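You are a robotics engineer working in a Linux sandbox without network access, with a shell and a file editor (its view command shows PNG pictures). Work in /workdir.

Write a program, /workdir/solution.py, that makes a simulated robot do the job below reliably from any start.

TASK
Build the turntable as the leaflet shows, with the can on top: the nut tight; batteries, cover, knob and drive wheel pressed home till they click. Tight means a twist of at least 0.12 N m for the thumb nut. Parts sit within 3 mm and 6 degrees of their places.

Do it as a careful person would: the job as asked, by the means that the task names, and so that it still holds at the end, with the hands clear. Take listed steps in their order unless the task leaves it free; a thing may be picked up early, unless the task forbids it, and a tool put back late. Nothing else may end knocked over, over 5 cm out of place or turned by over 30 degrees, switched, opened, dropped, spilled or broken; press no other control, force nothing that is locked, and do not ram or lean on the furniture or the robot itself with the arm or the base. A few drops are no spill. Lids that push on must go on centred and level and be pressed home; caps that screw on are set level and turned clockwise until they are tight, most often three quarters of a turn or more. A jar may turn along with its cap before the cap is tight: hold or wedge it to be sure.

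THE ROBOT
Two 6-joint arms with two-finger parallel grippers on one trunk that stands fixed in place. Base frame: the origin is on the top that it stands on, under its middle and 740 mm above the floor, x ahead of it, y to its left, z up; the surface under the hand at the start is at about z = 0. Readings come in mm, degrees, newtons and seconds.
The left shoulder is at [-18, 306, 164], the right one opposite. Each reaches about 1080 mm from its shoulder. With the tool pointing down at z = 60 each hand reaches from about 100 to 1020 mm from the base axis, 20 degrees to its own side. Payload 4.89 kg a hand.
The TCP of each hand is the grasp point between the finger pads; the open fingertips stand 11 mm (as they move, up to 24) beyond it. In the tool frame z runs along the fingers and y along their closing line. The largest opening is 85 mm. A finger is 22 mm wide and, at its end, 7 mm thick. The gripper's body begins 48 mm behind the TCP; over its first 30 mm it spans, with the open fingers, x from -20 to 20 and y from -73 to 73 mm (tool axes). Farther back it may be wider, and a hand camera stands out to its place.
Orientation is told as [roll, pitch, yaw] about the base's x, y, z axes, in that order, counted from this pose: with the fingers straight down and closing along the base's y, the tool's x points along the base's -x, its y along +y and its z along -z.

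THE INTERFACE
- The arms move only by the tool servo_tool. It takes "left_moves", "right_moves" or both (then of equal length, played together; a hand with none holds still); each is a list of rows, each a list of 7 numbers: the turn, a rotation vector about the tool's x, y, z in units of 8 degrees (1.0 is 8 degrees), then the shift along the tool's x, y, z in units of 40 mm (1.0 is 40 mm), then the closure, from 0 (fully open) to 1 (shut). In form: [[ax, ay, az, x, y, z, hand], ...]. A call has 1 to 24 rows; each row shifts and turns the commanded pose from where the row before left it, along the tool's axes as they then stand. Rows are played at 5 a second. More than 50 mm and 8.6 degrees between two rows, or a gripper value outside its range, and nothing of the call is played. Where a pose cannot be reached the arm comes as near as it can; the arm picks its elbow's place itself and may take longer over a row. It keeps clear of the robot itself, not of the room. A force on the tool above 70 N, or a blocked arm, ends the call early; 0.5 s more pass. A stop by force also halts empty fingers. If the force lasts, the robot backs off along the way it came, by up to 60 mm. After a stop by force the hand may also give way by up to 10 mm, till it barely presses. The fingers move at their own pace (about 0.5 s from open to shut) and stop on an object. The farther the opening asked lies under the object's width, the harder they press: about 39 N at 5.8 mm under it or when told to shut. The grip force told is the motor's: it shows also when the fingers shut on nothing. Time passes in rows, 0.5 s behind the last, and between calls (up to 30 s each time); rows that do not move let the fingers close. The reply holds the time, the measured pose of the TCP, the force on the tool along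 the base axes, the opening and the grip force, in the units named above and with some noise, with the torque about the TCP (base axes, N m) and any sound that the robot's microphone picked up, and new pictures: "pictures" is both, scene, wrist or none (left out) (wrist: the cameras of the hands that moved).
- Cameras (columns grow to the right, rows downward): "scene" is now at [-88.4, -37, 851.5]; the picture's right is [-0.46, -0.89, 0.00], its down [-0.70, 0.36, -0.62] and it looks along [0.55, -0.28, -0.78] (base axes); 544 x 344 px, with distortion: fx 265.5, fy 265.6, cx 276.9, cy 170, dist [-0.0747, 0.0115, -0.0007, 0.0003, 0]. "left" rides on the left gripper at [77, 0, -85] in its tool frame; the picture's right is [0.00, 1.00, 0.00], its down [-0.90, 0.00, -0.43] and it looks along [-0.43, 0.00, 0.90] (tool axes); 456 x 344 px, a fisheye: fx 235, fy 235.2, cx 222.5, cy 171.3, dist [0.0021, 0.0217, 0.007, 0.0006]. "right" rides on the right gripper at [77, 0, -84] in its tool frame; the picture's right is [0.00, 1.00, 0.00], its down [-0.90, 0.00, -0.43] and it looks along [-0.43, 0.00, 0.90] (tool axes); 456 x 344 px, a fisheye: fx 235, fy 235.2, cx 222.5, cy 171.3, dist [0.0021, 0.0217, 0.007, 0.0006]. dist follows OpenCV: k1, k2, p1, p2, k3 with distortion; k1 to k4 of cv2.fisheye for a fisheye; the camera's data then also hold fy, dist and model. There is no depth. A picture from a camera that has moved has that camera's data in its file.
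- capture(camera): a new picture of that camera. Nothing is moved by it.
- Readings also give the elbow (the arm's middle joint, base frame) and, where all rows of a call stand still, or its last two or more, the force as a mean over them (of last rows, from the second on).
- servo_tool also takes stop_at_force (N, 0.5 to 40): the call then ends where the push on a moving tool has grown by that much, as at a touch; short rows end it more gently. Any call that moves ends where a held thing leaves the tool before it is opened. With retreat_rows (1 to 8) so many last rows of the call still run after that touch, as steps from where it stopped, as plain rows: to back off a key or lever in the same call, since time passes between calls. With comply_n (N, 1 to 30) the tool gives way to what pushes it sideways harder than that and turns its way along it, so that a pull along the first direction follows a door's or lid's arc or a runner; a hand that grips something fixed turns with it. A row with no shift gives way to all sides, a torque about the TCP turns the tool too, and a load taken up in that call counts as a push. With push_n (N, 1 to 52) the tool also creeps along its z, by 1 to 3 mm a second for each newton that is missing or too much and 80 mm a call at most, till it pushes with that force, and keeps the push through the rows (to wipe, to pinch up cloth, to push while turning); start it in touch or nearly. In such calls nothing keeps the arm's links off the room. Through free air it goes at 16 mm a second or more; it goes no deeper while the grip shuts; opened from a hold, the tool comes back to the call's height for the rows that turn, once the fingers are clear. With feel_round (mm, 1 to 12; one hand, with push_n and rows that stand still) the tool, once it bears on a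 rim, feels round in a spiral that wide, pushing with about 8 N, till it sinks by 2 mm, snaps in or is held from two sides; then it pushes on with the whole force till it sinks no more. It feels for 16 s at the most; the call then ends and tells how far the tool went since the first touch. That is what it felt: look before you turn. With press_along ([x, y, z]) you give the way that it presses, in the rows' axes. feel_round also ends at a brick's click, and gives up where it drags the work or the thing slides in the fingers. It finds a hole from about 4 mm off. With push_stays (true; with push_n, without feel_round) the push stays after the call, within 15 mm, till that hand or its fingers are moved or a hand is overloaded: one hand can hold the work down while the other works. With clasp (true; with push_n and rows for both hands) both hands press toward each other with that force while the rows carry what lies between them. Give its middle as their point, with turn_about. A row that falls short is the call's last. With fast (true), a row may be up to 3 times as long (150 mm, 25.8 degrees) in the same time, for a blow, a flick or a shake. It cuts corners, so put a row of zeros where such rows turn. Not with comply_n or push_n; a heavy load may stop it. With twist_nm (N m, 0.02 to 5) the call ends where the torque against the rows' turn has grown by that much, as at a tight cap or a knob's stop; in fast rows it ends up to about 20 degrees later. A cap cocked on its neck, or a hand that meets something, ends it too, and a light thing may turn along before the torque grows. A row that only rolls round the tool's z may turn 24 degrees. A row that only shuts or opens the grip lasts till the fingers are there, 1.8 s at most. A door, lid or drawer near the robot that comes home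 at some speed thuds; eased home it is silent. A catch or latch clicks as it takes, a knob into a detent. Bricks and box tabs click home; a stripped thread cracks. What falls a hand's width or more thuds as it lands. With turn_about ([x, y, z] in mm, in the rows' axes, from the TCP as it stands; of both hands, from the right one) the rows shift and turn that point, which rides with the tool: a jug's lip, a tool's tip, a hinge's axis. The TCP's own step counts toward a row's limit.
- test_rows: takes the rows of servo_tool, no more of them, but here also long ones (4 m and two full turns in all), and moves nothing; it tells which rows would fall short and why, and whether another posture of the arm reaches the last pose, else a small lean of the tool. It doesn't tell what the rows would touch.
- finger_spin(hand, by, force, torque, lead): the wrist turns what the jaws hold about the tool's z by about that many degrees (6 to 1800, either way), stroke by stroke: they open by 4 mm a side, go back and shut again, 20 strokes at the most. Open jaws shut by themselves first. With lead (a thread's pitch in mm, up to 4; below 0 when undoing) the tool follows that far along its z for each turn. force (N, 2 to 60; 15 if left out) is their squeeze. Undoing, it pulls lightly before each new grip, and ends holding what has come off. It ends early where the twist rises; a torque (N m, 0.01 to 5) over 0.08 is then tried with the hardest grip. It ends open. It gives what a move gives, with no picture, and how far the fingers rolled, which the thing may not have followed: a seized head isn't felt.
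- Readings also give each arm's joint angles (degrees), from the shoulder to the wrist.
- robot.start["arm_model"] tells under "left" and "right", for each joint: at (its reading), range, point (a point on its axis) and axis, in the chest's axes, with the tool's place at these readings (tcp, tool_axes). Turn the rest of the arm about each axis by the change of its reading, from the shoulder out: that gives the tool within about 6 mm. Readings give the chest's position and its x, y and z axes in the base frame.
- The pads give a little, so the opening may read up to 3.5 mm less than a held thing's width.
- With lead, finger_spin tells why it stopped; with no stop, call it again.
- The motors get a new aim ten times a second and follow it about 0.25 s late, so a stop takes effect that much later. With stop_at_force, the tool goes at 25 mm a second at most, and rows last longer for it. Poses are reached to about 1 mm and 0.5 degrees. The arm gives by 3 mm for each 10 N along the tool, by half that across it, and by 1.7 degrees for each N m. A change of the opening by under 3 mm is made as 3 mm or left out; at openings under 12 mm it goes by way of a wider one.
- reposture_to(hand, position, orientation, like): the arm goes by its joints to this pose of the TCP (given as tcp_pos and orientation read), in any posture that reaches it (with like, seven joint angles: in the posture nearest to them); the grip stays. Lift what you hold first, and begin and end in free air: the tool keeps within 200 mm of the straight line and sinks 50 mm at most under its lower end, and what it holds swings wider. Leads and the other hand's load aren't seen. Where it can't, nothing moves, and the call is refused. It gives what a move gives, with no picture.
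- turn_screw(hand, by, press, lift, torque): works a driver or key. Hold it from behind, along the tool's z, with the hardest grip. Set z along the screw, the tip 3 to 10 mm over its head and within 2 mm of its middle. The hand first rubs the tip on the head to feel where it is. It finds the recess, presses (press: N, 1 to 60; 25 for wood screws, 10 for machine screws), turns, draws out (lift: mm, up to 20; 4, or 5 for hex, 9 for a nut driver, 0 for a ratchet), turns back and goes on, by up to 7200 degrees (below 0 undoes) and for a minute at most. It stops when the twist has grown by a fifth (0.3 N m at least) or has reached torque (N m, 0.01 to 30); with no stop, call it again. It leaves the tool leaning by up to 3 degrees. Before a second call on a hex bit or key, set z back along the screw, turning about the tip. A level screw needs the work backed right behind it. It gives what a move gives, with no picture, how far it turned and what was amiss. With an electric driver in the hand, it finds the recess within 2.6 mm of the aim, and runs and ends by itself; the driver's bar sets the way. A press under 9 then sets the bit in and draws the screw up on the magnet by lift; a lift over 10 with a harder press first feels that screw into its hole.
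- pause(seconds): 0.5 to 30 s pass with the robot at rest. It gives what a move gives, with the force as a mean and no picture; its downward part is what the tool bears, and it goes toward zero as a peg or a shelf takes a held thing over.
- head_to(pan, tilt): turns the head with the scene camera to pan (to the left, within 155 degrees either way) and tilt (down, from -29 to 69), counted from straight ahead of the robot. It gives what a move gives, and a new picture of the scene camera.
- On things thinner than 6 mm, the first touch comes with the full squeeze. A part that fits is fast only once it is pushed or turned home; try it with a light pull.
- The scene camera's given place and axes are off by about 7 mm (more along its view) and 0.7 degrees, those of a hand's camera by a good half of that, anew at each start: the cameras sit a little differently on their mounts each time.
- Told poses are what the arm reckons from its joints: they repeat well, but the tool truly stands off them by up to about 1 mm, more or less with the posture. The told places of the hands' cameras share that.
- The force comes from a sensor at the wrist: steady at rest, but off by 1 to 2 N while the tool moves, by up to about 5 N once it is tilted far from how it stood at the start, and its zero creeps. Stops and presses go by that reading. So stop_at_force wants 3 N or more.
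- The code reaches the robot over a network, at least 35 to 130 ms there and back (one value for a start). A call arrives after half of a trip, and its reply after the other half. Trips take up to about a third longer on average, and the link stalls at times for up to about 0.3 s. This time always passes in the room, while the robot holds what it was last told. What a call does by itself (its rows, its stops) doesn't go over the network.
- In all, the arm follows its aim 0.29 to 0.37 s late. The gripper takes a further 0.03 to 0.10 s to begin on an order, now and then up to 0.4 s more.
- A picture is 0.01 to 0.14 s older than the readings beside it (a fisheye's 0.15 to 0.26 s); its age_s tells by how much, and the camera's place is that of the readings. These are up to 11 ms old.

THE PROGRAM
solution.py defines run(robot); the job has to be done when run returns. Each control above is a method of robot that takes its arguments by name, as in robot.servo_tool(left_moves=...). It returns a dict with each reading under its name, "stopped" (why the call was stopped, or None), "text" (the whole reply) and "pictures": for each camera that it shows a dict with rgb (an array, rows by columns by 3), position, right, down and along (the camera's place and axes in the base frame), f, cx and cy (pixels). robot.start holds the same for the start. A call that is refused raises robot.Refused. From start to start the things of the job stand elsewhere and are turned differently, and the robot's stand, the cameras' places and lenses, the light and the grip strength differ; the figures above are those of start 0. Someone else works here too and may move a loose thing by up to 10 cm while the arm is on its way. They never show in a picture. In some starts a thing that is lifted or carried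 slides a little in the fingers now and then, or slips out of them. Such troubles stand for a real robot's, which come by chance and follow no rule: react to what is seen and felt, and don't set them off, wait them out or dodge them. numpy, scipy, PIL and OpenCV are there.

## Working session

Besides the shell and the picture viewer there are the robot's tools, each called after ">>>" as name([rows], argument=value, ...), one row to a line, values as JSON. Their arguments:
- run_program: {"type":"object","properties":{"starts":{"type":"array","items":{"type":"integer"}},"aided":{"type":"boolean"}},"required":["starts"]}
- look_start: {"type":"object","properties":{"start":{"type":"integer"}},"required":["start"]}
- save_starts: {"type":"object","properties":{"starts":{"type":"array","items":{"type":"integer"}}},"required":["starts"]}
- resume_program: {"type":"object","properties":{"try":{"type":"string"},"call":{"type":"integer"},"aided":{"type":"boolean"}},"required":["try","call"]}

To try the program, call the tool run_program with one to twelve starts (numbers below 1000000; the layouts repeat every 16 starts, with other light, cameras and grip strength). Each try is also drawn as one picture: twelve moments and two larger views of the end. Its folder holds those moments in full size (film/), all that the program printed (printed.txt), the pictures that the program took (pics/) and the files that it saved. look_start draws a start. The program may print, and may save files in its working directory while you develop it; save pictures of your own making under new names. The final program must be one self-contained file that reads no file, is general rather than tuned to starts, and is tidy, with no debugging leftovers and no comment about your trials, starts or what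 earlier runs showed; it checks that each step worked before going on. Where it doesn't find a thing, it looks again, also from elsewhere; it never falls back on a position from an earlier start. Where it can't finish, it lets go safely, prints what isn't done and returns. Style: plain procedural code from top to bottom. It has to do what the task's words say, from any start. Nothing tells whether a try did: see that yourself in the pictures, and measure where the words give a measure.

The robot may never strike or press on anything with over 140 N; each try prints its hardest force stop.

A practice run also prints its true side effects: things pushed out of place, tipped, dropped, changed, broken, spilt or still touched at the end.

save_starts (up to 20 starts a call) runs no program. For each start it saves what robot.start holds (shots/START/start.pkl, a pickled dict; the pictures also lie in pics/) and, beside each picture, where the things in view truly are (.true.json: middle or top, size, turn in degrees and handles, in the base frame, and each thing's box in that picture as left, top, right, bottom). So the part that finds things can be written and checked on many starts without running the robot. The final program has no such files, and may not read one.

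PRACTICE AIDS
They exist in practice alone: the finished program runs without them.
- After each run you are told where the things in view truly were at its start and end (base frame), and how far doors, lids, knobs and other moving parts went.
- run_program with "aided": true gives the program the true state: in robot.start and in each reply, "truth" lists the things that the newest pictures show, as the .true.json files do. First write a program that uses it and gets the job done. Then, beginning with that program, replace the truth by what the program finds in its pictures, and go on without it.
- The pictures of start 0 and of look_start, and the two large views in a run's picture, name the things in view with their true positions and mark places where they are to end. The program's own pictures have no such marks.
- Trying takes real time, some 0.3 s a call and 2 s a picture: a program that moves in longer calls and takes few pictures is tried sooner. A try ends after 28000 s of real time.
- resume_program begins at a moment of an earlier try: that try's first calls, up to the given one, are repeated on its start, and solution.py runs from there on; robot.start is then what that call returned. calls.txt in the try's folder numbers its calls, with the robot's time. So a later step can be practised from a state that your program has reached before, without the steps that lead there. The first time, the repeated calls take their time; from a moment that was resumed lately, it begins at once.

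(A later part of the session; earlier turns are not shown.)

```bash
cd /workdir && ls && wc -l src/* && cat mk.sh && cat src/p0_head.py src/pc_const.py src/p1_motion.py src/p3_plan.py
```

```text
__pycache__
cal.pkl
cal0.npy
data.py
exp
fitgeo.py
geo.py
kin.py
lib.py
mk.sh
mont.py
o1.txt
o2.txt
pics
reachfit.py
reachfit2.py
runs
sh2.py
shots
show.py
solution.py
src
start0
t1.py
t2.py
t3.py
t4.py
t5.py
t6.py
t7.py
t8.py
t9.py
v
   19 src/dev.py
   25 src/p0_head.py
  124 src/p1_motion.py
  145 src/p2a_camera.py
  135 src/p2b_find.py
  125 src/p3_plan.py
  104 src/p4_survey.py
  128 src/p5_pick.py
   12 src/p6_begin.py
  139 src/p6_seat.py
   34 src/pc_const.py
  990 total
#!/bin/bash
cd /workdir; cat src/p0_head.py src/pc_const.py src/p1_motion.py src/p3_plan.py src/p2a_camera.py src/p2b_find.py src/p4_survey.py src/p5_pick.py src/p6_seat.py src/p6_begin.py src/dev.py $1 > solution.py; python -m py_compile solution.py
"""Builds the display turntable with the right arm, in the order of the leaflet.

Lengths are in mm, angles in degrees. A pose of the hand is [x, y, z, yaw, pitch, roll]: the TCP,
the turn about the vertical, the lean about the closing line, and the lean across it.
"""
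from types import SimpleNamespace

import cv2
import numpy as np
from scipy import ndimage
from scipy.optimize import least_squares, linear_sum_assignment
from scipy.spatial.transform import Rotation

DOWN = np.diag([-1.0, 1.0, -1.0])
UP = np.array([0.0, 0.0, 1.0])

rig = SimpleNamespace()


class Trouble(Exception):
    """A step cannot be finished."""


class Lost(Trouble):
    """A part is not where it should be, on the table or in the hand."""


# ---------------------------------------------------------------- the kit

# The base in its own frame: u along its length toward the battery well, v toward its back.
DECK = 32.0
SPINDLE = np.array([-55.0, 0.0])
SOCKET = np.array([5.3, 56.1])
DIAL = np.array([88.0, -48.0])
WELL = np.array([88.0, 38.0])

# Each part's seat as u, v, z and yaw, in the order of the leaflet.
SEATS = {
    'battery 1': (88, 50.5, 20.4, 0), 'battery 2': (88, 25.5, 20.4, 0), 'knob': (*DIAL, 34, 0), 'cover': (*WELL, 30, 0),
    'motor': (*SOCKET, 14, 0), 'wheel': (*SOCKET, 46.5, 0),
    'roller 1': (-5, 0, 41, 0), 'roller 2': (-105, 0, 41, 0), 'roller 3': (-55, 50, 41, 90),
    'roller 4': (-55, -50, 41, 90), 'bearing': (*SPINDLE, 38.7, 0), 'platter': (*SPINDLE, 49, 0),
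    'nut': (*SPINDLE, 71, 0), 'plinth': (*SPINDLE, 57, 0), 'can': (*SPINDLE, 91, 0)}

# Radius and height of each kind of part above its origin: the middle of those that lie, else the middle of the foot.
SIZE = dict(battery=(25, 7), roller=(12, 8), knob=(12, 17), wheel=(12, 11), nut=(12.5, 12.5), bearing=(12, 10),
            motor=(12.5, 41), plinth=(28, 40), can=(22.5, 128), platter=(70, 22), cover=(42, 16))

# Width between the pads, height of the fingertips above the origin, and how much wider the fingers come down.
GRIP = dict(battery=(14, -2.5, 10), roller=(16, -3, 10), knob=(24, 5, 14), wheel=(24, 2.5, 14), nut=(25, 3, 14),
            bearing=(24, 2.5, 14), motor=(25, 19, 14), plinth=(56, 16, 14), can=(45, 72, 18), platter=(36, 11, 16),
            cover=(12, 8, 14))

LYING = dict(battery=15.3, roller=16.0)
TABLE_RGB = np.array([0.85, 1.0, 0.83], np.float32)


def kind_of(name):
    return name.split()[0]


# ---------------------------------------------------------------- moving the hand

def axes(pose):
    """The tool's axes as the columns of a matrix."""
    return Rotation.from_euler('ZXY', [pose[3], pose[5], pose[4]], degrees=True).as_matrix() @ DOWN


def wrap(angle, period=360.0):
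    return (angle + period / 2) % period - period / 2


def heading(angle):
    return np.array([np.cos(np.radians(angle)), np.sin(np.radians(angle)), 0.0])


def shifted(pose, by):
    return np.r_[pose[:3] + by, pose[3:]]


def backed(pose, by):
    """The pose drawn back along the fingers."""
    return shifted(pose, -by * axes(pose)[:, 2])


def finger_reach(opening):
    """How far the fingertips stand beyond the TCP."""
    return 24.0 - 13.0 * (opening / 85.0) ** 2.8


def measured():
    turn = Rotation.from_euler('xyz', rig.reading['right_orientation'], degrees=True)
    yaw, roll, pitch = turn.as_euler('ZXY', degrees=True)
    return np.r_[rig.reading['right_tcp_pos'], rig.pose[3] + wrap(yaw - rig.pose[3]), pitch, roll]


def rows_through(poses):
    rows, last = [], rig.pose
    for pose in poses:
        frame = axes(last)
        turn = Rotation.from_matrix(frame.T @ axes(pose)).as_rotvec(degrees=True)
        row = np.r_[turn / 8, frame.T @ (pose[:3] - last[:3]) / 40, 1 - rig.opening / 85]
        rows.append([float(value) for value in row.round(6)])
        last = pose
    return rows


def in_steps(poses, step):
    """Even steps along the way from the commanded pose through the given ones."""
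    way = np.array([rig.pose, *poses])
    legs = np.diff(way, axis=0)
    rows = np.maximum(np.linalg.norm(legs[:, :3], axis=1) / step, np.linalg.norm(legs[:, 3:], axis=1) / 7.5)
    marks = np.r_[0, np.cumsum(rows + 1e-9)]
    at = np.linspace(0, marks[-1], int(np.ceil(marks[-1])) + 1)[1:]
    return list(np.array([np.interp(at, marks, column) for column in way.T]).T)


def take_reading(reading):
    rig.reading = reading
    rig.clicked = rig.clicked or any(word in str(reading.get('heard')) for word in ('snap', 'click'))


def resync():
    """Take the measured pose for the commanded one, after the robot has changed that itself."""
    rig.pose, rig.trust = measured(), 1


def play(poses, step=40.0, rest=0, **options):
    """Move through the poses and rest for some rows; returns why it stopped early, or None."""
    steps = in_steps(poses, step) if len(poses) else []
    steps += [steps[-1] if steps else rig.pose] * rest
    while steps:
        part, steps = steps[:24], steps[24:]
        first = rig.pose
        take_reading(rig.robot.servo_tool(right_moves=rows_through(part), **options))
        rig.pose = part[-1]
        if rig.held and rig.reading['right_opening'] < GRIP[kind_of(rig.held.name)][0] - 4:
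            resync()
            raise Lost(f'the {rig.held.name} slipped out')
        if rig.reading['stopped']:
            way = rig.pose[:3] - first[:3]
            if 'as was asked' in rig.reading['stopped'] and way.any():
                share = (measured()[:3] - first[:3]) @ way / (way @ way)
                rig.pose, rig.trust = first + share * (rig.pose - first), min(rig.trust, 3)
            else:
                resync()
            return rig.reading['stopped']
    return None


def move(*poses, step=40.0, rest=2):
    """A move through free air, which has to arrive."""
    stopped = play(poses, step, rest)
    if stopped:
        raise Trouble(f'the arm was stopped ({stopped})')
    error = measured() - rig.pose
    if np.abs(error).max() > 4:
        resync()
        raise Trouble('the arm fell short of its aim')
    if rest:
        rig.trust = min(rig.trust + 1, 10)
        rig.pose = rig.pose + error / rig.trust


def set_opening(opening):
    """Drive the fingers to an opening; returns the opening that they reach."""
    rig.opening = float(np.clip(opening, 0, 85))
    play([], rest=2)
    return rig.reading['right_opening']


def force():
    return np.array(rig.reading['right_ft_force'])


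def park_left_arm(start):
    """Take the left hand up and to its own side, out of the right arm's way."""
    x, y, z = start['left_tcp_pos']
    frame = Rotation.from_euler('xyz', start['left_orientation'], degrees=True).as_matrix() @ DOWN
    rows = []
    for shift, count in (([0, 0, 370 - z], 4), ([380 - x, 260 - y, 0], 14)):
        rows += [[0, 0, 0, *map(float, frame.T @ shift / 40 / count), 0]] * count
    take_reading(rig.robot.servo_tool(left_moves=rows))


# ---------------------------------------------------------------- choosing poses and ways

def polar(point):
    x, y = point[:2] - rig.shoulder[:2]
    return np.hypot(x, y), np.degrees(np.arctan2(y, x))


def arm_margin(pose):
    """Roughly how far the arm stays from folding onto itself, and the angle of its last joint."""
    frame = axes(pose)
    tcp = pose[:3] - rig.shoulder
    wrist = tcp - 242 * frame[:, 2]
    swing = np.degrees(np.arctan2(wrist[1], wrist[0]) - np.arcsin(min(1, 127 / np.hypot(*wrist[:2]))))
    side = heading(swing + 90)
    link = np.cross(frame[:, 2], side)
    fold = wrist - 100 * link / np.linalg.norm(link)
    points = np.array([tcp - back * frame[:, 2] for back in (90, 140, 190, 242)] + [tcp + frame @ [85, 0, -100]])
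    gaps = np.linalg.norm(points - np.clip(points @ side, 0, 170)[:, None] * side, axis=1)
    margin = min(np.hypot(fold @ heading(swing), fold[2]) - 157, gaps[:4].min() - 143, gaps[4] - 103)
    return margin, swing - pose[3]


def unwound(pose):
    """The same pose, with its yaw counted so that the last joint stays within its range."""
    joint = arm_margin(pose)[1]
    return pose + np.array([0, 0, 0, joint - wrap(joint), 0, 0])


def hand_points(opening):
    """Points on the outside of fingers, linkage, body and camera, in the tool's frame."""
    half, tip = opening / 2, finger_reach(opening)
    points = []
    for x, y, z in ((11, half, tip), (11, half + 7, tip), (9, half + 14, tip - 6), (11, half + 14, tip - 22),
                    (11, half, tip - 37), (15, half + 28, tip - 44), (15, 45 + half * 0.7, tip - 70),
                    (20, 66 + half * 0.17, -80), (20, 20, -50), (28, 28, -105), (28, 28, -150)):
        points += [(i * x, j * y, z) for i in (-1, 0, 1) for j in (-1, 1)]
    points += [(x, y, z) for x, z in ((70, -84), (98, -98), (55, -110), (-62, -85), (-35, -85)) for y in (-20, 0, 20)]
    return np.array(points)


def to_frame(place, points):
    """Points in the frame of a thing that stands at [x, y, yaw, z]."""
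    offset = points - np.r_[place[:2], 0]
    return np.stack([offset @ heading(place[2]), offset @ heading(place[2] + 90), offset[..., 2]], -1)


def from_frame(place, points):
    points = np.asarray(points, float)
    return (np.r_[place[:2], 0] + points[..., :1] * heading(place[2]) + points[..., 1:2] * heading(place[2] + 90)
            + points[..., 2:] * UP)


def room(points, ignore=()):
    """The least distance of the points from the things on the table."""
    least = 1e3
    for name, place in rig.things.items():
        if name in ignore:
            continue
        u, v, z = to_frame(place, points).T
        if name == 'leaflet':
            gap = np.maximum.reduce([abs(u) - 210, 0.48 * z - 0.88 * v, z - 265])
        elif name == 'base':
            gap = np.maximum.reduce([abs(u) - 140, abs(v) - 88, z - DECK])
            gap = np.minimum(gap, np.maximum(np.hypot(u - SPINDLE[0], v) - 6, z - 80))
        else:
            radius, height = SIZE[kind_of(name)]
            gap = np.maximum(np.hypot(u, v) - radius, z - place[3] - height)
        least = min(least, gap.min())
    return least


def hand_room(poses, opening, ignore=()):
    points = hand_points(opening)
    return room(np.vstack([pose[:3] + points @ axes(pose).T for pose in poses]), ignore)


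def column(pose, rise, height):
    """The way down to a pose from the given height: along the fingers, the last part straight down."""
    low = shifted(pose, rise * UP)
    return [backed(low, max(0.0, height - low[2]) / -axes(pose)[2, 2]), low, pose]


def swing_between(first, last):
    """A way round the arm's foot, bent outward wherever the arm would fold onto itself."""
    (r0, a0), (r1, a1) = polar(first), polar(last)
    count = int(max(np.linalg.norm(last[:3] - first[:3]) / 25, np.abs(last[3:] - first[3:]).max() / 10)) + 2
    margins = [min(arm_margin(pose)[0], 25) for pose in (first, last)]
    way = []
    for share in np.linspace(0, 1, count)[1:-1]:
        pose = first + share * (last - first)
        outward = heading(a0 + share * (a1 - a0))
        pose[:2] = rig.shoulder[:2] + (r0 + share * (r1 - r0)) * outward[:2]
        wanted = min(25, margins[0] + 150 * share, margins[1] + 150 * (1 - share))
        for _ in range(40):
            if arm_margin(pose)[0] >= wanted:
                break
            pose = shifted(pose, 4 * outward)
        way.append(pose)
    return way + [last]


def route(goal, load=0.0):
    """The lowest clear way to a pose in free air; load is how far a held thing hangs below the TCP."""
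    for height in range(int(max(rig.pose[2], goal[2])), 400, 15):
        first, last = column(rig.pose, 0, height)[0], column(goal, 0, height)[0]
        way = [first] + swing_between(first, last)
        under = np.array([pose[:3] - max(load, 24) * UP for pose in way])
        if hand_room(way, rig.opening) > 12 and room(under) > 25:
            break
    return way + [goal]


def in_reach(poses):
    """Whether the arm gets to the first pose and on through the others, with a little to spare."""
    way = swing_between(column(rig.pose, 0, poses[0][2])[0], poses[0])
    way = way[::-max(1, len(way) // 8)][::-1] + poses[1:]
    inward = -4 * heading(polar(poses[-1])[1])
    way += [shifted(poses[-1], inward - 3 * UP), shifted(poses[-2], inward)]
    return 'every row is in reach' in rig.robot.test_rows(right_moves=rows_through(way))['text']


def travel(goal, load=0.0, rest=2):
    move(*route(goal, load), rest=rest)
```

```bash
cd /workdir && cat src/p2a_camera.py src/p2b_find.py
```

```text
# ---------------------------------------------------------------- the hand's camera

def camera_frame(view, mount=None):
    """Axes and place of the camera, corrected for how it sits on its mount."""
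    mount = rig.mount if mount is None else mount
    return view.axes @ Rotation.from_rotvec(mount[3:], degrees=True).as_matrix(), view.place + view.axes @ mount[:3]


def project(view, points, mount=None):
    frame, eye = camera_frame(view, mount)
    local = (points - eye) @ frame
    aside = np.hypot(local[..., 0], local[..., 1]) + 1e-9
    angle = np.arctan2(aside, local[..., 2])
    scale = angle * np.polyval([*view.dist[::-1], 1], angle ** 2) / aside
    return view.centre + view.focal * scale[..., None] * local[..., :2]


def sample(image, pixels):
    """The image's values at the pixels; zero outside of it."""
    table = pixels.astype(np.float32).reshape(-1, pixels.shape[-2], 2)
    return cv2.remap(image, table, None, cv2.INTER_LINEAR).reshape(pixels.shape[:-1] + image.shape[2:])


def cover_up(view, points):
    """Mark the outline of the points as hiding what lies behind."""
    hull = cv2.convexHull(project(view, points).round().astype(np.int32))
    cv2.fillConvexPoly(view.clear, hull, 0)
    cv2.polylines(view.clear, [hull], True, 0, 5)


def view_of(picture, pose, opening):
    """A picture with its colours told against the table's, and with the fingers masked."""
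    frame = Rotation.from_matrix(np.array([picture['right'], picture['down'], picture['along']]).T).as_matrix()
    view = SimpleNamespace(axes=frame, place=np.array(picture['position']), dist=picture["dist"], pose=pose, colours={},
                           focal=np.array([picture['f'], picture['fy']]), centre=np.array([picture['cx'], picture['cy']]))
    rgb = picture['rgb'].astype(np.float32)
    rows, columns = np.indices(rgb.shape[:2])
    view.clear = (np.hypot(columns - view.centre[0], rows - view.centre[1]) < 1.1 * view.focal[0]).astype(np.float32)
    view.clear[[0, 1, -2, -1]] = view.clear[:, [0, 1, -2, -1]] = 0
    hand = hand_points(opening)
    for side in (-1, 1):
        cover_up(view, pose[:3] + hand[(side * hand[:, 1] > 0) & (abs(hand[:, 0]) < 20)] @ axes(pose).T)
        cover_up(view, pose[:3] + np.array([(15, side * y, z) for y in (30, 75) for z in (-35, -60, -80)]) @ axes(pose).T)
    cover_up(view, pose[:3] + np.array([(20, y, z) for y in (-30, 30) for z in (-48, -70)]) @ axes(pose).T)

    seen = rgb[view.clear > 0] + 1
    if rig.table is None:
        rig.table = np.median(seen[seen[:, 1] > 0.54 * (seen[:, 0] + seen[:, 2])], axis=0)
    table = seen[np.ptp(np.log(seen / rig.table), axis=1) < 0.08]
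    if len(table) > 3000:
        rig.table = rig.table * np.median(table[:, 1]) / rig.table[1]
    view.rgb = rgb / rig.table * TABLE_RGB
    red, green, blue = np.log(cv2.GaussianBlur(view.rgb, (0, 0), 0.7) + 0.08).transpose(2, 0, 1)
    view.tones = np.dstack([red - green, blue - green, (red + green + blue) / 3])
    return view


def look():
    picture = rig.robot.capture(camera='right')['pictures']['right']
    return view_of(picture, measured(), rig.reading['right_opening'])


def across(view, points, tangents):
    """Pixels of points on an outline, and unit vectors across the outline in the picture."""
    pixels = project(view, points)
    along = project(view, points + 0.1 * tangents) - pixels
    return pixels, along[:, ::-1] * [1, -1] / np.linalg.norm(along, axis=1, keepdims=True)


def box_outline(u, v, z, half_u, half_v, corner, step):
    """Points and tangents along the straight sides of a level rectangle, anticlockwise."""
    points, tangents = [], []
    for angle, out, half in ((0, half_u, half_v), (90, half_v, half_u), (180, half_u, half_v), (270, half_v, half_u)):
        for along in np.linspace(corner - half, half - corner, int(2 * (half - corner) / step) + 1):
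            points.append([u, v, z] + out * heading(angle) + along * heading(angle + 90))
            tangents.append(heading(angle + 90))
    return np.array(points), np.array(tangents)


def ring_outline(u, v, z, radius, count):
    angles = np.arange(count) * 360 / count
    return [u, v, z] + radius * np.array([heading(a) for a in angles]), np.array([heading(a + 90) for a in angles])


def base_edges(view, place, reach):
    """Where the deck's edges show in a view, each searched within some pixels of where it is expected.

    Each row holds a point of the base, its pixel, the edge's normal (zero if not met) and whether it runs along u.
    """
    light = view.rgb.mean(axis=2)
    green = 3 * (view.rgb[..., 1] - light)
    outlines = [(box_outline(0, 0, DECK, 140, 88, 18, 6), green)]
    if 'cover' not in rig.fitted:
        outlines.append((box_outline(*WELL, DECK, 26.75, 31, 4, 4), light))
    if 'motor' not in rig.fitted:
        outlines.append((ring_outline(*SOCKET, DECK, 13.1, 24), light))
    edges = []
    steps = np.arange(-reach - 3, reach + 3.1, 0.25)
    for (local, tangents), image in outlines:
        lengthwise = abs(tangents[:, 0]) > 0.7
        points, tangents = from_frame(place, local), from_frame([0, 0, place[2]], tangents)
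        pixels, normals = across(view, points, tangents)
        outward = np.cross(tangents, UP)
        normals *= np.sign(np.sum((project(view, points + outward) - pixels) * normals, axis=1))[:, None]
        strips = [pixels[:, None] + steps[:, None] * normals[:, None] + side * (normals[:, None, ::-1] * [1, -1])
                  for side in (-1, 0, 1)]
        rise = 4 * ndimage.gaussian_filter1d(np.mean([sample(image, strip) for strip in strips], 0), 3.2, 1, order=1)
        rise = rise[:, 12:-12]
        best = rise.argmax(axis=1)
        before, peak, after = (rise[np.arange(len(best)), np.clip(best + k, 0, rise.shape[1] - 1)] for k in (-1, 0, 1))
        offset = steps[12 + best] + 0.125 * (before - after) / np.minimum(before - 2 * peak + after, -1e-9)
        shown = sample(view.clear, strips[1]).min(axis=1) > 0.9
        if image is green:
            shown &= np.sum((points - view.place) * outward, axis=1) > 5
        met = (peak > 0.02) & (peak > before) & (peak > after)
        edges.append(np.c_[local, pixels + offset[:, None] * normals, normals * met[:, None], lengthwise][shown])
    return np.vstack(edges)


def fit_base(views, reaches, leeway):
    """Fit the base's place and the camera's seat to the deck's edges; returns the share of them that agree.

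    leeway is how far each of nine figures may be off: x, y and yaw, then the camera's shift and turn.
    The share is that of the worst view and, in it, of the worse of the base's two directions that show.
    """
    first = np.r_[rig.things['base'][:3], rig.mount]

    def gaps(change):
        place, mount = np.split(first + change * leeway, [3])
        return [np.sum((edge[:, 3:5] - project(view, from_frame(place, edge[:, :3]), mount)) * edge[:, 5:7], axis=1)
                for view, edge in zip(views, edges)]

    change = np.zeros(9)
    for reach in reaches:
        edges = [base_edges(view, rig.things['base'], reach) for view in views]
        change = least_squares(lambda change: np.concatenate(gaps(change) + [0.3 * change]), change,
                               loss='soft_l1' if reach > 3 else 'cauchy', f_scale=0.15 * reach).x
        rig.things['base'], rig.mount = np.split(first + change * leeway, [3])
    shares = []
    for gap, edge in zip(gaps(change), edges):
        agree = (abs(gap) < 0.8) & edge[:, 5:7].any(axis=1)
        shares += [agree[edge[:, 7] == way].mean() for way in (0, 1) if np.sum(edge[:, 7] == way) >= 10]
    return min(shares, default=0.0)


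# ---------------------------------------------------------------- finding things

# Colours as ranges of log(red / green), log(blue / green) and log(brightness), the table's brightness being 1.
COLOURS = dict(
    table=((-0.24, -0.09), (-0.28, -0.1), (-2, 1)), red=((0.65, 2), (-0.3, 0.1), (-2, 1)),
    yellow=((0, 0.42), (-2, -0.5), (-2, 1)), black=((-0.06, 0.12), (-0.45, 0.1), (-3, -0.55)),
    dark=((-0.3, 0.3), (-0.3, 0.2), (-3, -0.5)), rose=((0.1, 0.7), (-0.2, 0.03), (-1, 0.6)),
    steel=((-0.04, 0.1), (-0.17, 0.04), (-0.7, 1)), bronze=((0.06, 0.32), (-1, -0.2), (-2, 1)),
    purple=((0.13, 0.7), (0.04, 0.4), (-2, 0.3)), cream=((0.03, 0.1), (-0.18, -0.09), (0, 1)),
    white=((-0.04, 0.05), (-0.07, 0.03), (0.15, 1)), blue=((-1.5, -0.02), (0.12, 1.5), (-2, 1)),
    brown=((0.04, 0.5), (-0.5, -0.09), (-2, 1)), grey=((-0.05, 0.02), (-0.01, 0.08), (-0.8, 0.2)))

# How things look from above, as patches: colour ('not' before it for any other), height, the range of distances
# from a core, and that core's half length, half width and middle.
LOOKS = dict(
    base=[('grey', 32, 0, 10, 126, 74), ('grey', 32, 1, 10, 126, 74), ('not grey', 32, 22, 34, 126, 74)],
    leaflet=[('white', 0, 0, 5, 200, 0, 0, 7), ('not white', 0, 0, 5, 200, 0, 0, -9),
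             ('not white', 0, 0, 8, 0, 0, 225, 6), ('not white', 0, 0, 8, 0, 0, -225, 6)],
    battery=[('blue', 17, 0, 5, 19, 0), ('not blue', 17, 11, 15, 19, 0)],
    roller=[('yellow', 18, 0, 2, 3, 4), ('not yellow', 18, 7, 12, 3, 4), ('not black', 18, 4, 8, 3, 4)],
    knob=[('red', 17, 0, 10), ('not red', 17, 18, 24)],
    wheel=[('yellow', 11, 0, 4.5), ('black', 11, 8.5, 11.5), ('not black', 11, 18, 24)],
    nut=[('yellow', 12, 0, 7), ('yellow', 12, 8, 11.5), ('not yellow', 12, 17, 23)],
    bearing=[('not rose', 10, 0, 2.5), ('not bronze', 10, 0, 3.5), ('rose', 10, 6, 10), ('not rose', 10, 16, 22),
             ('not red', 10, 0, 4)],
    motor=[('bronze', 31, 0, 3), ('steel', 30, 7, 11.5), ('table', 30, 17, 24)],
    plinth=[('purple', 38, 0, 26), ('not purple', 38, 36, 44)],
    can=[('cream', 128, 0, 20), ('not cream', 128, 28, 36), ('brown', 50, 0, 15)],
    cover=[('white', 4, 0, 3, 25, 29), ('not white', 4, 9, 15, 25, 29)],
    platter=[('white', 8, 30, 67), ('not white', 8, 75, 85)])


def likeness(view, colour):
    """How much each pixel is of the colour, from 0 to 1."""
    if colour.startswith('not '):
        return 1 - likeness(view, colour[4:])
    if colour not in view.colours:
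        low, high = np.array(COLOURS[colour], np.float32).T
        outside = np.maximum(np.maximum(low - view.tones, view.tones - high), 0) / np.float32([0.04, 0.04, 0.25])
        view.colours[colour] = np.exp(-np.sum(outside ** 2, axis=2))
    return view.colours[colour]


def spot(name, views, middle, span, cell, yaws=(0,), lift=0.0):
    """The places within a span of the middle that look most like the thing, as (score, [x, y, yaw]), best first."""
    patches = [patch + (0,) * (8 - len(patch)) for patch in LOOKS[name]]
    rim = int(max(np.hypot(a + abs(u), b + abs(v)) + far for _, _, _, far, a, b, u, v in patches) / cell) + 1
    xs, ys = (centre + cell * np.arange(-(half // cell) - rim, half // cell + rim + 1)
              for centre, half in zip(middle[:2], np.broadcast_to(span, 2)))
    plans = {}
    for height in {patch[1] for patch in patches}:
        points = np.stack(np.broadcast_arrays(xs[:, None], ys, height + lift), -1)
        for view in views:
            pixels, rays = project(view, points), points - view.place
            weight = sample(view.clear, pixels) * (rays[..., 2] ** 2 / np.sum(rays ** 2, axis=2)) ** 2
            for colour in {patch[0] for patch in patches if patch[1] == height}:
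                both = np.float32([weight * sample(likeness(view, colour), pixels), weight])
                plans[colour, height] = plans.get((colour, height), 0) + both
    around = np.stack(np.broadcast_arrays(*(cell * np.indices((2 * rim + 1,) * 2) - cell * rim), 0), -1)
    scores = []
    for yaw in yaws:
        along, aside, _ = to_frame([0, 0, yaw], around).transpose(2, 0, 1)
        score = 1.0
        for colour, height, near, far, a, b, u, v in patches:
            gap = np.hypot(np.maximum(abs(along - u) - a, 0), np.maximum(abs(aside - v) - b, 0))
            kernel = np.float32((gap >= near) & (gap <= far))
            like, weight = (cv2.filter2D(plan, -1, kernel / kernel.sum())[rim:-rim, rim:-rim] for plan in plans[colour, height])
            score = score * np.clip(like / (weight + 0.02), 0, 1)
        scores.append(score)
    best, turn = np.max(scores, axis=0), np.argmax(scores, axis=0)
    peaks = np.argwhere((best == ndimage.maximum_filter(best, int(24 / cell))) & (best > 0.02))
    found = [(best[i, j], np.array([xs[rim + i], ys[rim + j], yaws[turn[i, j]]], float)) for i, j in peaks]
    return sorted(found, key=lambda peak: -peak[0])


# The parts as stacks of cylinders (from, to, radius) along their own z, or their x for those that lie.
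SHAPES = dict(
    battery=[(-24.25, 24.25, 6.6)], roller=[(-5.5, 5.5, 7.4)], knob=[(0, 16, 11.75)], nut=[(0, 12, 12.1)],
    wheel=[(0, 10, 11.75), (11.25, 11.25, 7.4)], bearing=[(10.5, 10.5, 9.5), (10.5, 10.5, 6.5)],
    motor=[(0, 28, 12.25), (28, 32, 4.25)], plinth=[(0, 39.5, 27.75), (39.5, 39.5, 23.25)],
    can=[(0, 104.5, 22.5), (104.5, 125, 18.5)], platter=[(0, 8.5, 70), (8.5, 21.5, 17.75), (21.5, 21.5, 4)])
PLATES = [(0, 0, 5.5, 30.75, 35), (0, 0, 15, 15.75, 6.25)]


def outline(name, eye):
    """Points and tangents of the edges that a part shows to an eye, all in the part's own frame."""
    if name == 'cover':
        return map(np.vstack, zip(*(box_outline(*plate, 2, 2) for plate in PLATES)))
    order = [2, 0, 1] if name in ('battery', 'roller') else [0, 1, 2]
    eye = eye[np.argsort(order)]
    pieces = []
    for low, high, radius in SHAPES[name]:
        for end, faces_eye in {low: eye[2] < low, high: eye[2] > high}.items():
            points, tangents = ring_outline(0, 0, end, radius, int(min(4 * radius, 90)))
            shown = faces_eye | (points[:, :2] @ eye[:2] > radius ** 2)
            pieces.append((points[shown], tangents[shown]))
        if np.hypot(*eye[:2]) > 1.5 * radius:
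            turn = np.degrees(np.arccos(radius / np.hypot(*eye[:2])))
            heights = np.arange(low + 1, high, 1.5 if order[0] else 3)[:, None] * UP
            for side in (-turn, turn):
                edge = radius * heading(np.degrees(np.arctan2(eye[1], eye[0])) + side)
                pieces.append((edge + heights, 0 * heights + UP))
    return (np.vstack(part)[:, order] for part in zip(*pieces))


def trace(name, view, origin, frame, shifts, turns=()):
    """Fit a part's outline to a view, within the given shifts and turns (vectors, as long as they may be).

    Returns how well its edges show, from 0 to 1, and the part's origin and axes.
    """
    moves = np.array([np.r_[shift, 0, 0, 0] for shift in shifts] + [np.r_[0, 0, 0, turn] for turn in turns], float)
    steps = np.arange(-24, 24.1, 0.25)
    for share in (1, 0.3, 0.1):
        points, tangents = outline(name, (camera_frame(view)[1] - origin) @ frame)
        points = points @ frame.T
        pixels, normals = across(view, origin + points, tangents @ frame.T)
        strips = pixels[:, None] + steps[:, None] * normals[:, None]
        slope = ndimage.gaussian_filter1d(sample(view.tones, strips), 2.0, 1, order=1) * [4, 4, 3]
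        clear = ndimage.minimum_filter1d(sample(view.clear, strips), 9, 1) > 0.9
        strength = np.linalg.norm(slope, axis=2)
        strength = np.where(clear, strength / (strength + 0.1), 0.15)
        rates = [np.sum((project(view, origin + points + 0.01 * (move[:3] + np.cross(np.radians(move[3:]), points)))
                         - pixels) * normals, axis=1) / 0.01 for move in moves]
        trials = share * (np.indices((21,) * len(moves)).reshape(len(moves), -1).T / 10 - 1)
        at = np.stack(np.broadcast_arrays((trials @ rates - steps[0]) / 0.25, np.arange(len(points))), -1)
        scores = sample(strength.astype(np.float32), at).mean(axis=1)
        best = trials[scores.argmax()] @ moves
        origin, frame = origin + best[:3], Rotation.from_rotvec(best[3:], degrees=True).as_matrix() @ frame
    return scores.max(), origin, frame


def level(yaw):
    return np.array([heading(yaw), heading(yaw + 90), UP]).T
```

```bash
cd /workdir && cat src/p4_survey.py src/p5_pick.py src/p6_seat.py src/p6_begin.py src/dev.py exp/r1.py
```

```text
# ---------------------------------------------------------------- surveying the table

LOOKOUTS = [(200, -790, 300, 0, 20, 0), (430, -770, 300, 0, 20, 0), (400, -500, 300, 0, 10, 0),
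            (450, -220, 300, 0, 15, 0), (290, -220, 260, 0, 20, 0)]
WORK_AREA = (350, -520), (370, 480)


def view_from(pose):
    pose = unwound(np.array(pose, float))
    while arm_margin(pose)[0] < 15:
        pose = unwound(shifted(pose, 5 * heading(polar(pose)[1])))
    travel(pose)
    return look()


def vacant(name, place):
    """Whether no other known thing stands at the place."""
    for other, there in rig.things.items():
        u, v, _ = to_frame(there, np.r_[place[:2], 0])
        if other == 'leaflet':
            taken = abs(u) < 260 and v > -10
        elif other == 'base':
            taken = abs(u) < 140 and abs(v) < 88
        else:
            taken = other != name and np.hypot(u, v) < SIZE[kind_of(other)][0] + 8
        if taken:
            return False
    return True


def yaws_of(name):
    return range(-180, 0, 15) if kind_of(name) in ('battery', 'roller', 'cover') else (0,)


def find_parts(names, views):
    """Enter those of the parts that show in the views, each at its likeliest vacant place."""
    peaks = {}
    for name in names:
        kind = kind_of(name)
        if kind not in peaks:
            peaks[kind] = spot(kind, views, *WORK_AREA, 2 if SIZE[kind][0] < 26 else 4, yaws_of(name))
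        places = [place for score, place in peaks[kind] if score > 0.25 and vacant(name, place)]
        if places:
            rig.things[name] = np.r_[places[0], LYING.get(kind, 0)]


def find_base(views):
    """Find the base roughly, and which way round it stands by its well."""
    peaks = spot('base', views, *WORK_AREA, 4, range(-180, 0, 5))
    if not peaks or peaks[0][0] < 0.4:
        return False
    place = peaks[0][1]
    view = min(views, key=lambda view: np.hypot(*(view.place[:2] - place[:2])))
    well = box_outline(*WELL, DECK, 15, 18, 0, 3)[0]
    rig.things['base'] = min((place, place + [0, 0, 180]),
                             key=lambda way: sample(likeness(view, 'grey'), project(view, from_frame(way, well))).mean())
    fit_base([view], (8, 5, 3), np.r_[8, 8, 3, np.zeros(6)])
    return True


def find_leaflet(views):
    peaks = spot('leaflet', views, *WORK_AREA, 4, range(-130, -49, 3))
    if peaks and peaks[0][0] > 0.4:
        rig.things['leaflet'] = peaks[0][1]


def calibrate():
    """Learn how the camera sits on the hand, from views of the base from all sides."""
    for _ in range(3):
        base = rig.things['base']
        views = [view_from(np.r_[from_frame(base, [u, v, z]), base[2] + yaw, pitch, 0]) for u, v, z, yaw, pitch in (
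            (60, 0, 130, 0, 0), (40, -20, 130, -90, 0), (40, 20, 130, 180, 0), (50, 70, 130, 90, 25),
            (20, 30, 170, 90, 0), (0, 60, 290, 90, 15))]
        share = fit_base(views, (12, 8, 5, 3, 2, 2), np.array([8, 8, 3, 4, 4, 6, 0.5, 0.5, 0.5]))
        note('calibrate', round(share, 2))
        if share > 0.4:
            return
        rig.mount = np.zeros(6)
        find_base(views[-1:])
    raise Trouble('the edges of the base were not made out')


def survey():
    """Find base, leaflet and parts, and learn from the base how the camera sits on the hand."""
    move(shifted(rig.pose, (310 - rig.pose[2]) * UP), rest=0)
    views = [view_from(pose) for pose in LOOKOUTS]
    if not find_base(views):
        views += [view_from(np.add(pose, (-50, 60, 0, 0, -10, 0))) for pose in LOOKOUTS]
        if not find_base(views):
            raise Trouble('the base was not found')
    find_leaflet(views)
    find_parts(['can', 'plinth'], views)

    calibrate()
    find_leaflet(views)

    names = ['platter', 'cover', 'can', 'plinth', 'battery 1', 'battery 2', 'knob', 'wheel', 'nut', 'motor',
             'roller 1', 'roller 2', 'roller 3', 'roller 4', 'bearing']
    find_parts(names, views)
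    if any(name not in rig.things for name in names):
        views += [view_from(np.add(pose, (-50, 60, 0, 0, -10, 0))) for pose in LOOKOUTS]
        find_parts([name for name in names if name not in rig.things], views)


# ---------------------------------------------------------------- taking a part

def origin_of(place):
    return np.r_[place[:2], place[3]]


def seat_of(name):
    """Where the part belongs, as [x, y, yaw, z]."""
    u, v, z, yaw = SEATS[name]
    base = rig.things['base']
    return np.r_[from_frame(base, [u, v, z])[:2], base[2] + yaw, z]


def grip_pose(name, place, yaw, pitch, roll):
    """The hand's pose that holds the part at a place."""
    width, tips, _ = GRIP[kind_of(name)]
    pose = unwound(np.r_[origin_of(place), yaw, pitch, roll])
    if kind_of(name) in LYING:
        return backed(shifted(pose, 0.1 * abs(pitch) * UP), finger_reach(width) + tips)
    return backed(shifted(pose, (tips + 3 + 0.15 * abs(pitch)) * UP), finger_reach(width) - 3)


def poses_at(name, place, pitch, turns):
    """The clear and reachable poses for holding the part at a place, the handiest first, with their costs."""
    kind = kind_of(name)
    found = []
    for turn in turns:
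        for roll in (0, -5, 5, -10, 10, -15, 15) if kind in LYING else (0,):
            pose = unwound(grip_pose(name, place, place[2] + turn, pitch, roll))
            margin, joint = arm_margin(pose)
            if margin > 3 and abs(joint) < 160:
                opening = GRIP[kind][0] + GRIP[kind][2]
                ignore = [name] + (['base', *rig.fitted] if abs(place - seat_of(name)).max() < 1 else [])
                clearance = hand_room([backed(pose, back) for back in (0, 20, 45, 80)], opening, ignore)
                if clearance > 3:
                    cost = abs(roll) + abs(joint) / 60 + max(0, 20 - margin) / 5 + max(0, 20 - clearance) / 2
                    found.append((cost, pose))
    return sorted(found, key=lambda option: option[0])


def plan_grip(name):
    """Poses for taking the part and for seating it, with the same lean, so that it stays level."""
    kind = kind_of(name)
    turns = dict(battery=[[0], [180]], cover=[[0], [180]], roller=[[0, 180]]).get(kind, [range(0, 360, 15)])
    options = []
    for pitch in (0, 5, -5, 10, -10, 15, -15, 20, -20, 25, -25, 30, -30):
        for some in turns:
            takes, seats = (poses_at(name, place, pitch, some) for place in (rig.things[name], seat_of(name)))
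            options += [(1.5 * abs(pitch) + a + b, take, seat) for a, take in takes[:3] for b, seat in seats[:3]]
        if len(options) > 20:
            break
    for _, take, seat in sorted(options, key=lambda option: option[0])[:25]:
        if in_reach(column(take, 0, 130)) and in_reach(column(seat, 20, 150)):
            return take, seat
    raise Trouble(f'no way was found to reach the {name}')


def sight(name, view, span):
    """Find the part in a close view, within a span of its last known place; returns whether it is there."""
    kind, known = kind_of(name), rig.things[name]
    peaks = spot(kind, [view], known, span, 3 if SIZE[kind][0] > 26 else 1.5, yaws_of(name), known[3] - LYING.get(kind, 0))
    places = [place for score, place in peaks if score > 0.3 and vacant(name, place)]
    if not places:
        return False
    place = places[0]
    turns = [15 * UP] if len(yaws_of(name)) > 1 else []
    fits = [trace(kind, view, np.r_[place[:2], known[3]], level(place[2] + turn), [[9, 0, 0], [0, 9, 0]], turns)
            for turn in (range(0, 180, 30) if kind == 'roller' else (0,))]
    score, origin, frame = max(fits, key=lambda fit: fit[0])
    yaw = known[2] + wrap(np.degrees(np.arctan2(frame[1, 0], frame[0, 0])) - known[2], 180)
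    rig.things[name] = np.r_[origin[:2], yaw, known[3]]
    note('sight', name, round(peaks[0][0], 2), round(score, 2), rig.things[name] - known)
    return True


def offset_error():
    """By how much the arm stands off its commanded place, sideways."""
    return (measured() - rig.pose)[:3] * [1, 1, 0]


def take(name):
    """Take the part up from the table; returns the hand's yaw and lean for seating it."""
    kind = kind_of(name)
    width, tips, spare = GRIP[kind]
    clear = SIZE[kind][1] - tips + 10
    for _ in range(4):
        pose, seat = plan_grip(name)
        planned = rig.things[name]
        rig.opening = width + spare
        for back in (clear + 50, clear):
            if back > clear:
                travel(backed(pose, back))
            else:
                move(backed(pose, back))
            before = rig.things[name]
            if not sight(name, look(), 30):
                raise Lost(f'the {name} is not where it was')
            place = rig.things[name]
            pose = grip_pose(name, place, pose[3] + place[2] - before[2], *pose[4:])
            if np.hypot(*(place - planned)[:2]) > 12 or abs(place[2] - planned[2]) > 20:
                break
        else:
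            break
    move(backed(pose, clear - 7), rest=1)
    if play([shifted(pose, -offset_error())], step=5, rest=2, stop_at_force=12):
        note('blocked', rig.reading['stopped'], measured() - pose)
        move(backed(pose, clear))
        raise Lost(f'the fingers met something on the way down to the {name}')
    reached = set_opening(width - 7)
    note('grip', name, reached, rig.reading['right_gripper_force'], measured() - pose, force())
    if abs(reached - width) > 3:
        set_opening(width + spare)
        move(backed(pose, clear))
        raise Lost(f'the {name} was missed')
    here = measured()
    tool = axes(here)
    origin = origin_of(place)
    sideways = tool[:, 1] * [1, 1, 0] / np.hypot(*tool[:2, 1])
    origin = origin - sideways * ((origin - here[:3]) @ tool[:, 1]) / (sideways @ tool[:, 1])
    frame = level(place[2] + wrap(here[3] - place[2], 180))
    score, seen, _ = trace(kind, look(), origin, frame, [3 * heading(here[3])])
    note('in hand', round(score, 2), (seen - origin) @ heading(here[3]))
    rig.held = SimpleNamespace(name=name, origin=(origin - here[:3]) @ tool, frame=tool.T @ frame)
    del rig.things[name]
    move(shifted(rig.pose, 30 * UP))
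    return seat


# ---------------------------------------------------------------- seating a part

# Heights above the seat: where the part is still clear of everything, and at most where it comes to rest unpressed.
DROP = dict(battery=(22, 10.5), knob=(17, 4), cover=(10, 2.2), motor=(23, 3), wheel=(14, 4), roller=(13, 2.5),
            bearing=(47, 35), platter=(36, 3), nut=(14, 7.5), plinth=(32, 3), can=(12, 3))
PRESSED = ('battery', 'knob', 'cover', 'wheel', 'bearing')


def held_origin():
    here = measured()
    return here[:3] + axes(here) @ rig.held.origin


def over_seat(pose, height):
    """The hand's pose, turned as given, that brings the held part to a height above its seat."""
    place = seat_of(rig.held.name)
    pose = np.r_[0, 0, 0, pose[3] + wrap(place[2] - rig.held.seat_yaw), pose[4:]]
    return shifted(pose, origin_of(place) + height * UP - axes(pose) @ rig.held.origin)


def bulk(name, origin):
    """Points round a part, for masking it in a view."""
    radius, height = SIZE[kind_of(name)]
    foot = -height if kind_of(name) in LYING else 0
    return origin + np.vstack([ring_outline(0, 0, z, radius + 1, 16)[0] for z in (foot, height)])


def base_in_place(view):
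    """Fit the base afresh; returns whether it still stands about where it did."""
    for name in rig.fitted:
        if kind_of(name) != 'battery':
            cover_up(view, bulk(name, origin_of(seat_of(name))))
    if rig.held:
        cover_up(view, bulk(rig.held.name, held_origin()))
    known = rig.things['base']
    share = fit_base([view], (5, 3, 2), np.r_[1, 1, 0.3, np.zeros(6)])
    note('base', round(share, 2), 10 * (rig.things['base'] - known))
    if share < 0.45:
        rig.things['base'] = known
    for name in rig.fitted:
        rig.things[name] = seat_of(name)
    return share >= 0.45


def follow_base():
    """Find the base again from high above."""
    base = rig.things['base']
    view = view_from(np.r_[from_frame(base, [0, 60, 310]), base[2] + 90, 15, 0])
    if not base_in_place(view) and not (find_base([view]) and base_in_place(view)):
        raise Trouble('the base was not found again')


def check_grip(view):
    """Allow for how far the part has slid in the fingers."""
    tool = axes(view.pose)
    score, origin, _ = trace(kind_of(rig.held.name), view, held_origin(), tool @ rig.held.frame, [6 * UP])
    note('slide', round(score, 2), origin - held_origin())
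    if abs(origin - held_origin())[2] > 1.2:
        rig.held.origin = (origin - view.pose[:3]) @ tool


def lower(pose):
    """Bring the held part down into its seat, feeling round for the way in where it meets a rim."""
    name = rig.held.name
    free, rest = DROP[kind_of(name)]
    for _ in range(3):
        travel(over_seat(pose, free + 25), rig.held.origin[2] + 8)
        view = look()
        check_grip(view)
        if base_in_place(view):
            break
        follow_base()
    move(over_seat(pose, free))
    for aside in [0 * UP] + [radius * heading(angle + 45 * radius) for radius in (1, 2) for angle in range(0, 360, 60)]:
        goal = shifted(over_seat(pose, -5), aside - offset_error())
        touched = play([np.r_[goal[:2], rig.pose[2] - 1, goal[3:]], goal], step=2.5, stop_at_force=4)
        height = held_origin()[2] - SEATS[name][2]
        note('lowered', name, to_frame(rig.things['base'], held_origin()) - SEATS[name][:3], force())
        if not touched:
            raise Lost(f'the {name} found nothing to rest on')
        if height < rest:
            return
        move(shifted(rig.pose, 3 * UP), rest=1)
    raise Trouble(f'the {name} does not go into its seat')


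def let_go():
    """Open just enough and draw the hand up clear of the part."""
    kind = kind_of(rig.held.name)
    rig.held = None
    set_opening(GRIP[kind][0] + (4 if kind == 'battery' else 8))
    move(shifted(rig.pose, (SIZE[kind][1] - GRIP[kind][1] + 25) * UP))


def press(name):
    """Press the part home with the fingertips: till it clicks, or the bearing till it meets its collar."""
    kind = kind_of(name)
    top = origin_of(seat_of(name)) + SIZE[kind][1] * UP
    set_opening(12 if kind == 'bearing' else 0)
    home = backed(np.r_[top, rig.pose[3], 0, 0], finger_reach(0))
    move(shifted(home, (DROP[kind][1] + 5) * UP))
    play([shifted(home, -3 * UP - offset_error())], step=2.5, stop_at_force=4)
    for _ in range(40):
        play([shifted(rig.pose, -2 * UP)], rest=1)
        height, push = measured()[2] - home[2], force()[2]
        done = height < 1.5 and (push > 45 if kind == 'bearing' else rig.clicked and push > 10)
        if done or push > 54 or height < -3:
            break
    note('pressed', name, round(height, 1), push, rig.clicked)
    move(shifted(measured(), -offset_error() + (DROP[kind][1] + 30) * UP))
    if not done or height < -3:
        raise Trouble(f'the {name} did not go home')


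def screw_on():
    """Turn the nut down till it is tight."""
    for _ in range(3):
        take_reading(rig.robot.finger_spin(hand='right', by=1440, force=20, torque=0.18, lead=1.0))
        resync()
        note([line for line in rig.reading['text'].split('\n') if not line.startswith(('left', 'right_', 'chest', 'head'))], held_origin())
        rig.opening = rig.reading['right_opening']


def fit(name):
    pose = take(name)
    rig.held.seat_yaw = rig.things['base'][2] + SEATS[name][3]
    rig.clicked = False
    lower(pose)
    if name == 'nut':
        screw_on()
    let_go()
    rig.things[name] = seat_of(name)
    rig.fitted.append(name)
    if kind_of(name) in PRESSED:
        press(name)
    set_opening(50)
    look()


def begin(robot):
    start = robot.start
    rig.robot, rig.reading, rig.clicked = robot, start, False
    rig.things, rig.fitted, rig.held = {}, [], None
    rig.mount, rig.table = np.zeros(6), None
    rig.opening, rig.pose = 85.0, np.zeros(6)
    resync()
    rig.trust = 4
    rig.shoulder = np.array(start['arm_model']['right']['point'][0]) + start['chest position']
    park_left_arm(start)

# ---- dev
import pickle
np.set_printoptions(precision=1,suppress=True,linewidth=200)
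DEV=SimpleNamespace(shots=[],log=open('log.txt','w'),truth=None,tag='')
def note(*a):
    print('[%d]'%len(DEV.shots),*a,file=DEV.log,flush=True)
def look():
    r=rig.robot.capture(camera='right'); DEV.truth=r.get('truth')
    held=getattr(rig,'held',None)
    DEV.shots.append(dict(tag=DEV.tag,pic=r['pictures']['right'],pose=measured(),opening=rig.reading['right_opening'],truth=r.get('truth'),mount=rig.mount.copy(),things={k:v.copy() for k,v in rig.things.items()},held=held and dict(vars(held)),fitted=list(rig.fitted)))
    return view_of(r['pictures']['right'],measured(),rig.reading['right_opening'])
def dsave(): pickle.dump(DEV.shots,open('shots.pkl','wb'))
_take_reading=take_reading
def take_reading(reading):
    _take_reading(reading)
    extra={k:v for k,v in reading.items() if 'sound' in k or 'hear' in k or 'micro' in k}
    if extra and any(extra.values()): note('SOUND',extra)
    if reading['stopped'] and 'as was asked' not in reading['stopped']: note('STOPPED',reading['stopped'])
def run(robot):
    begin(robot)
    try:
        survey()
        for name in SEATS:
            DEV.tag=name
            fit(name)
        move(shifted(rig.pose,60*UP))
    except Trouble as e: print('TROUBLE',e,rig.pose)
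    finally: dsave()
```

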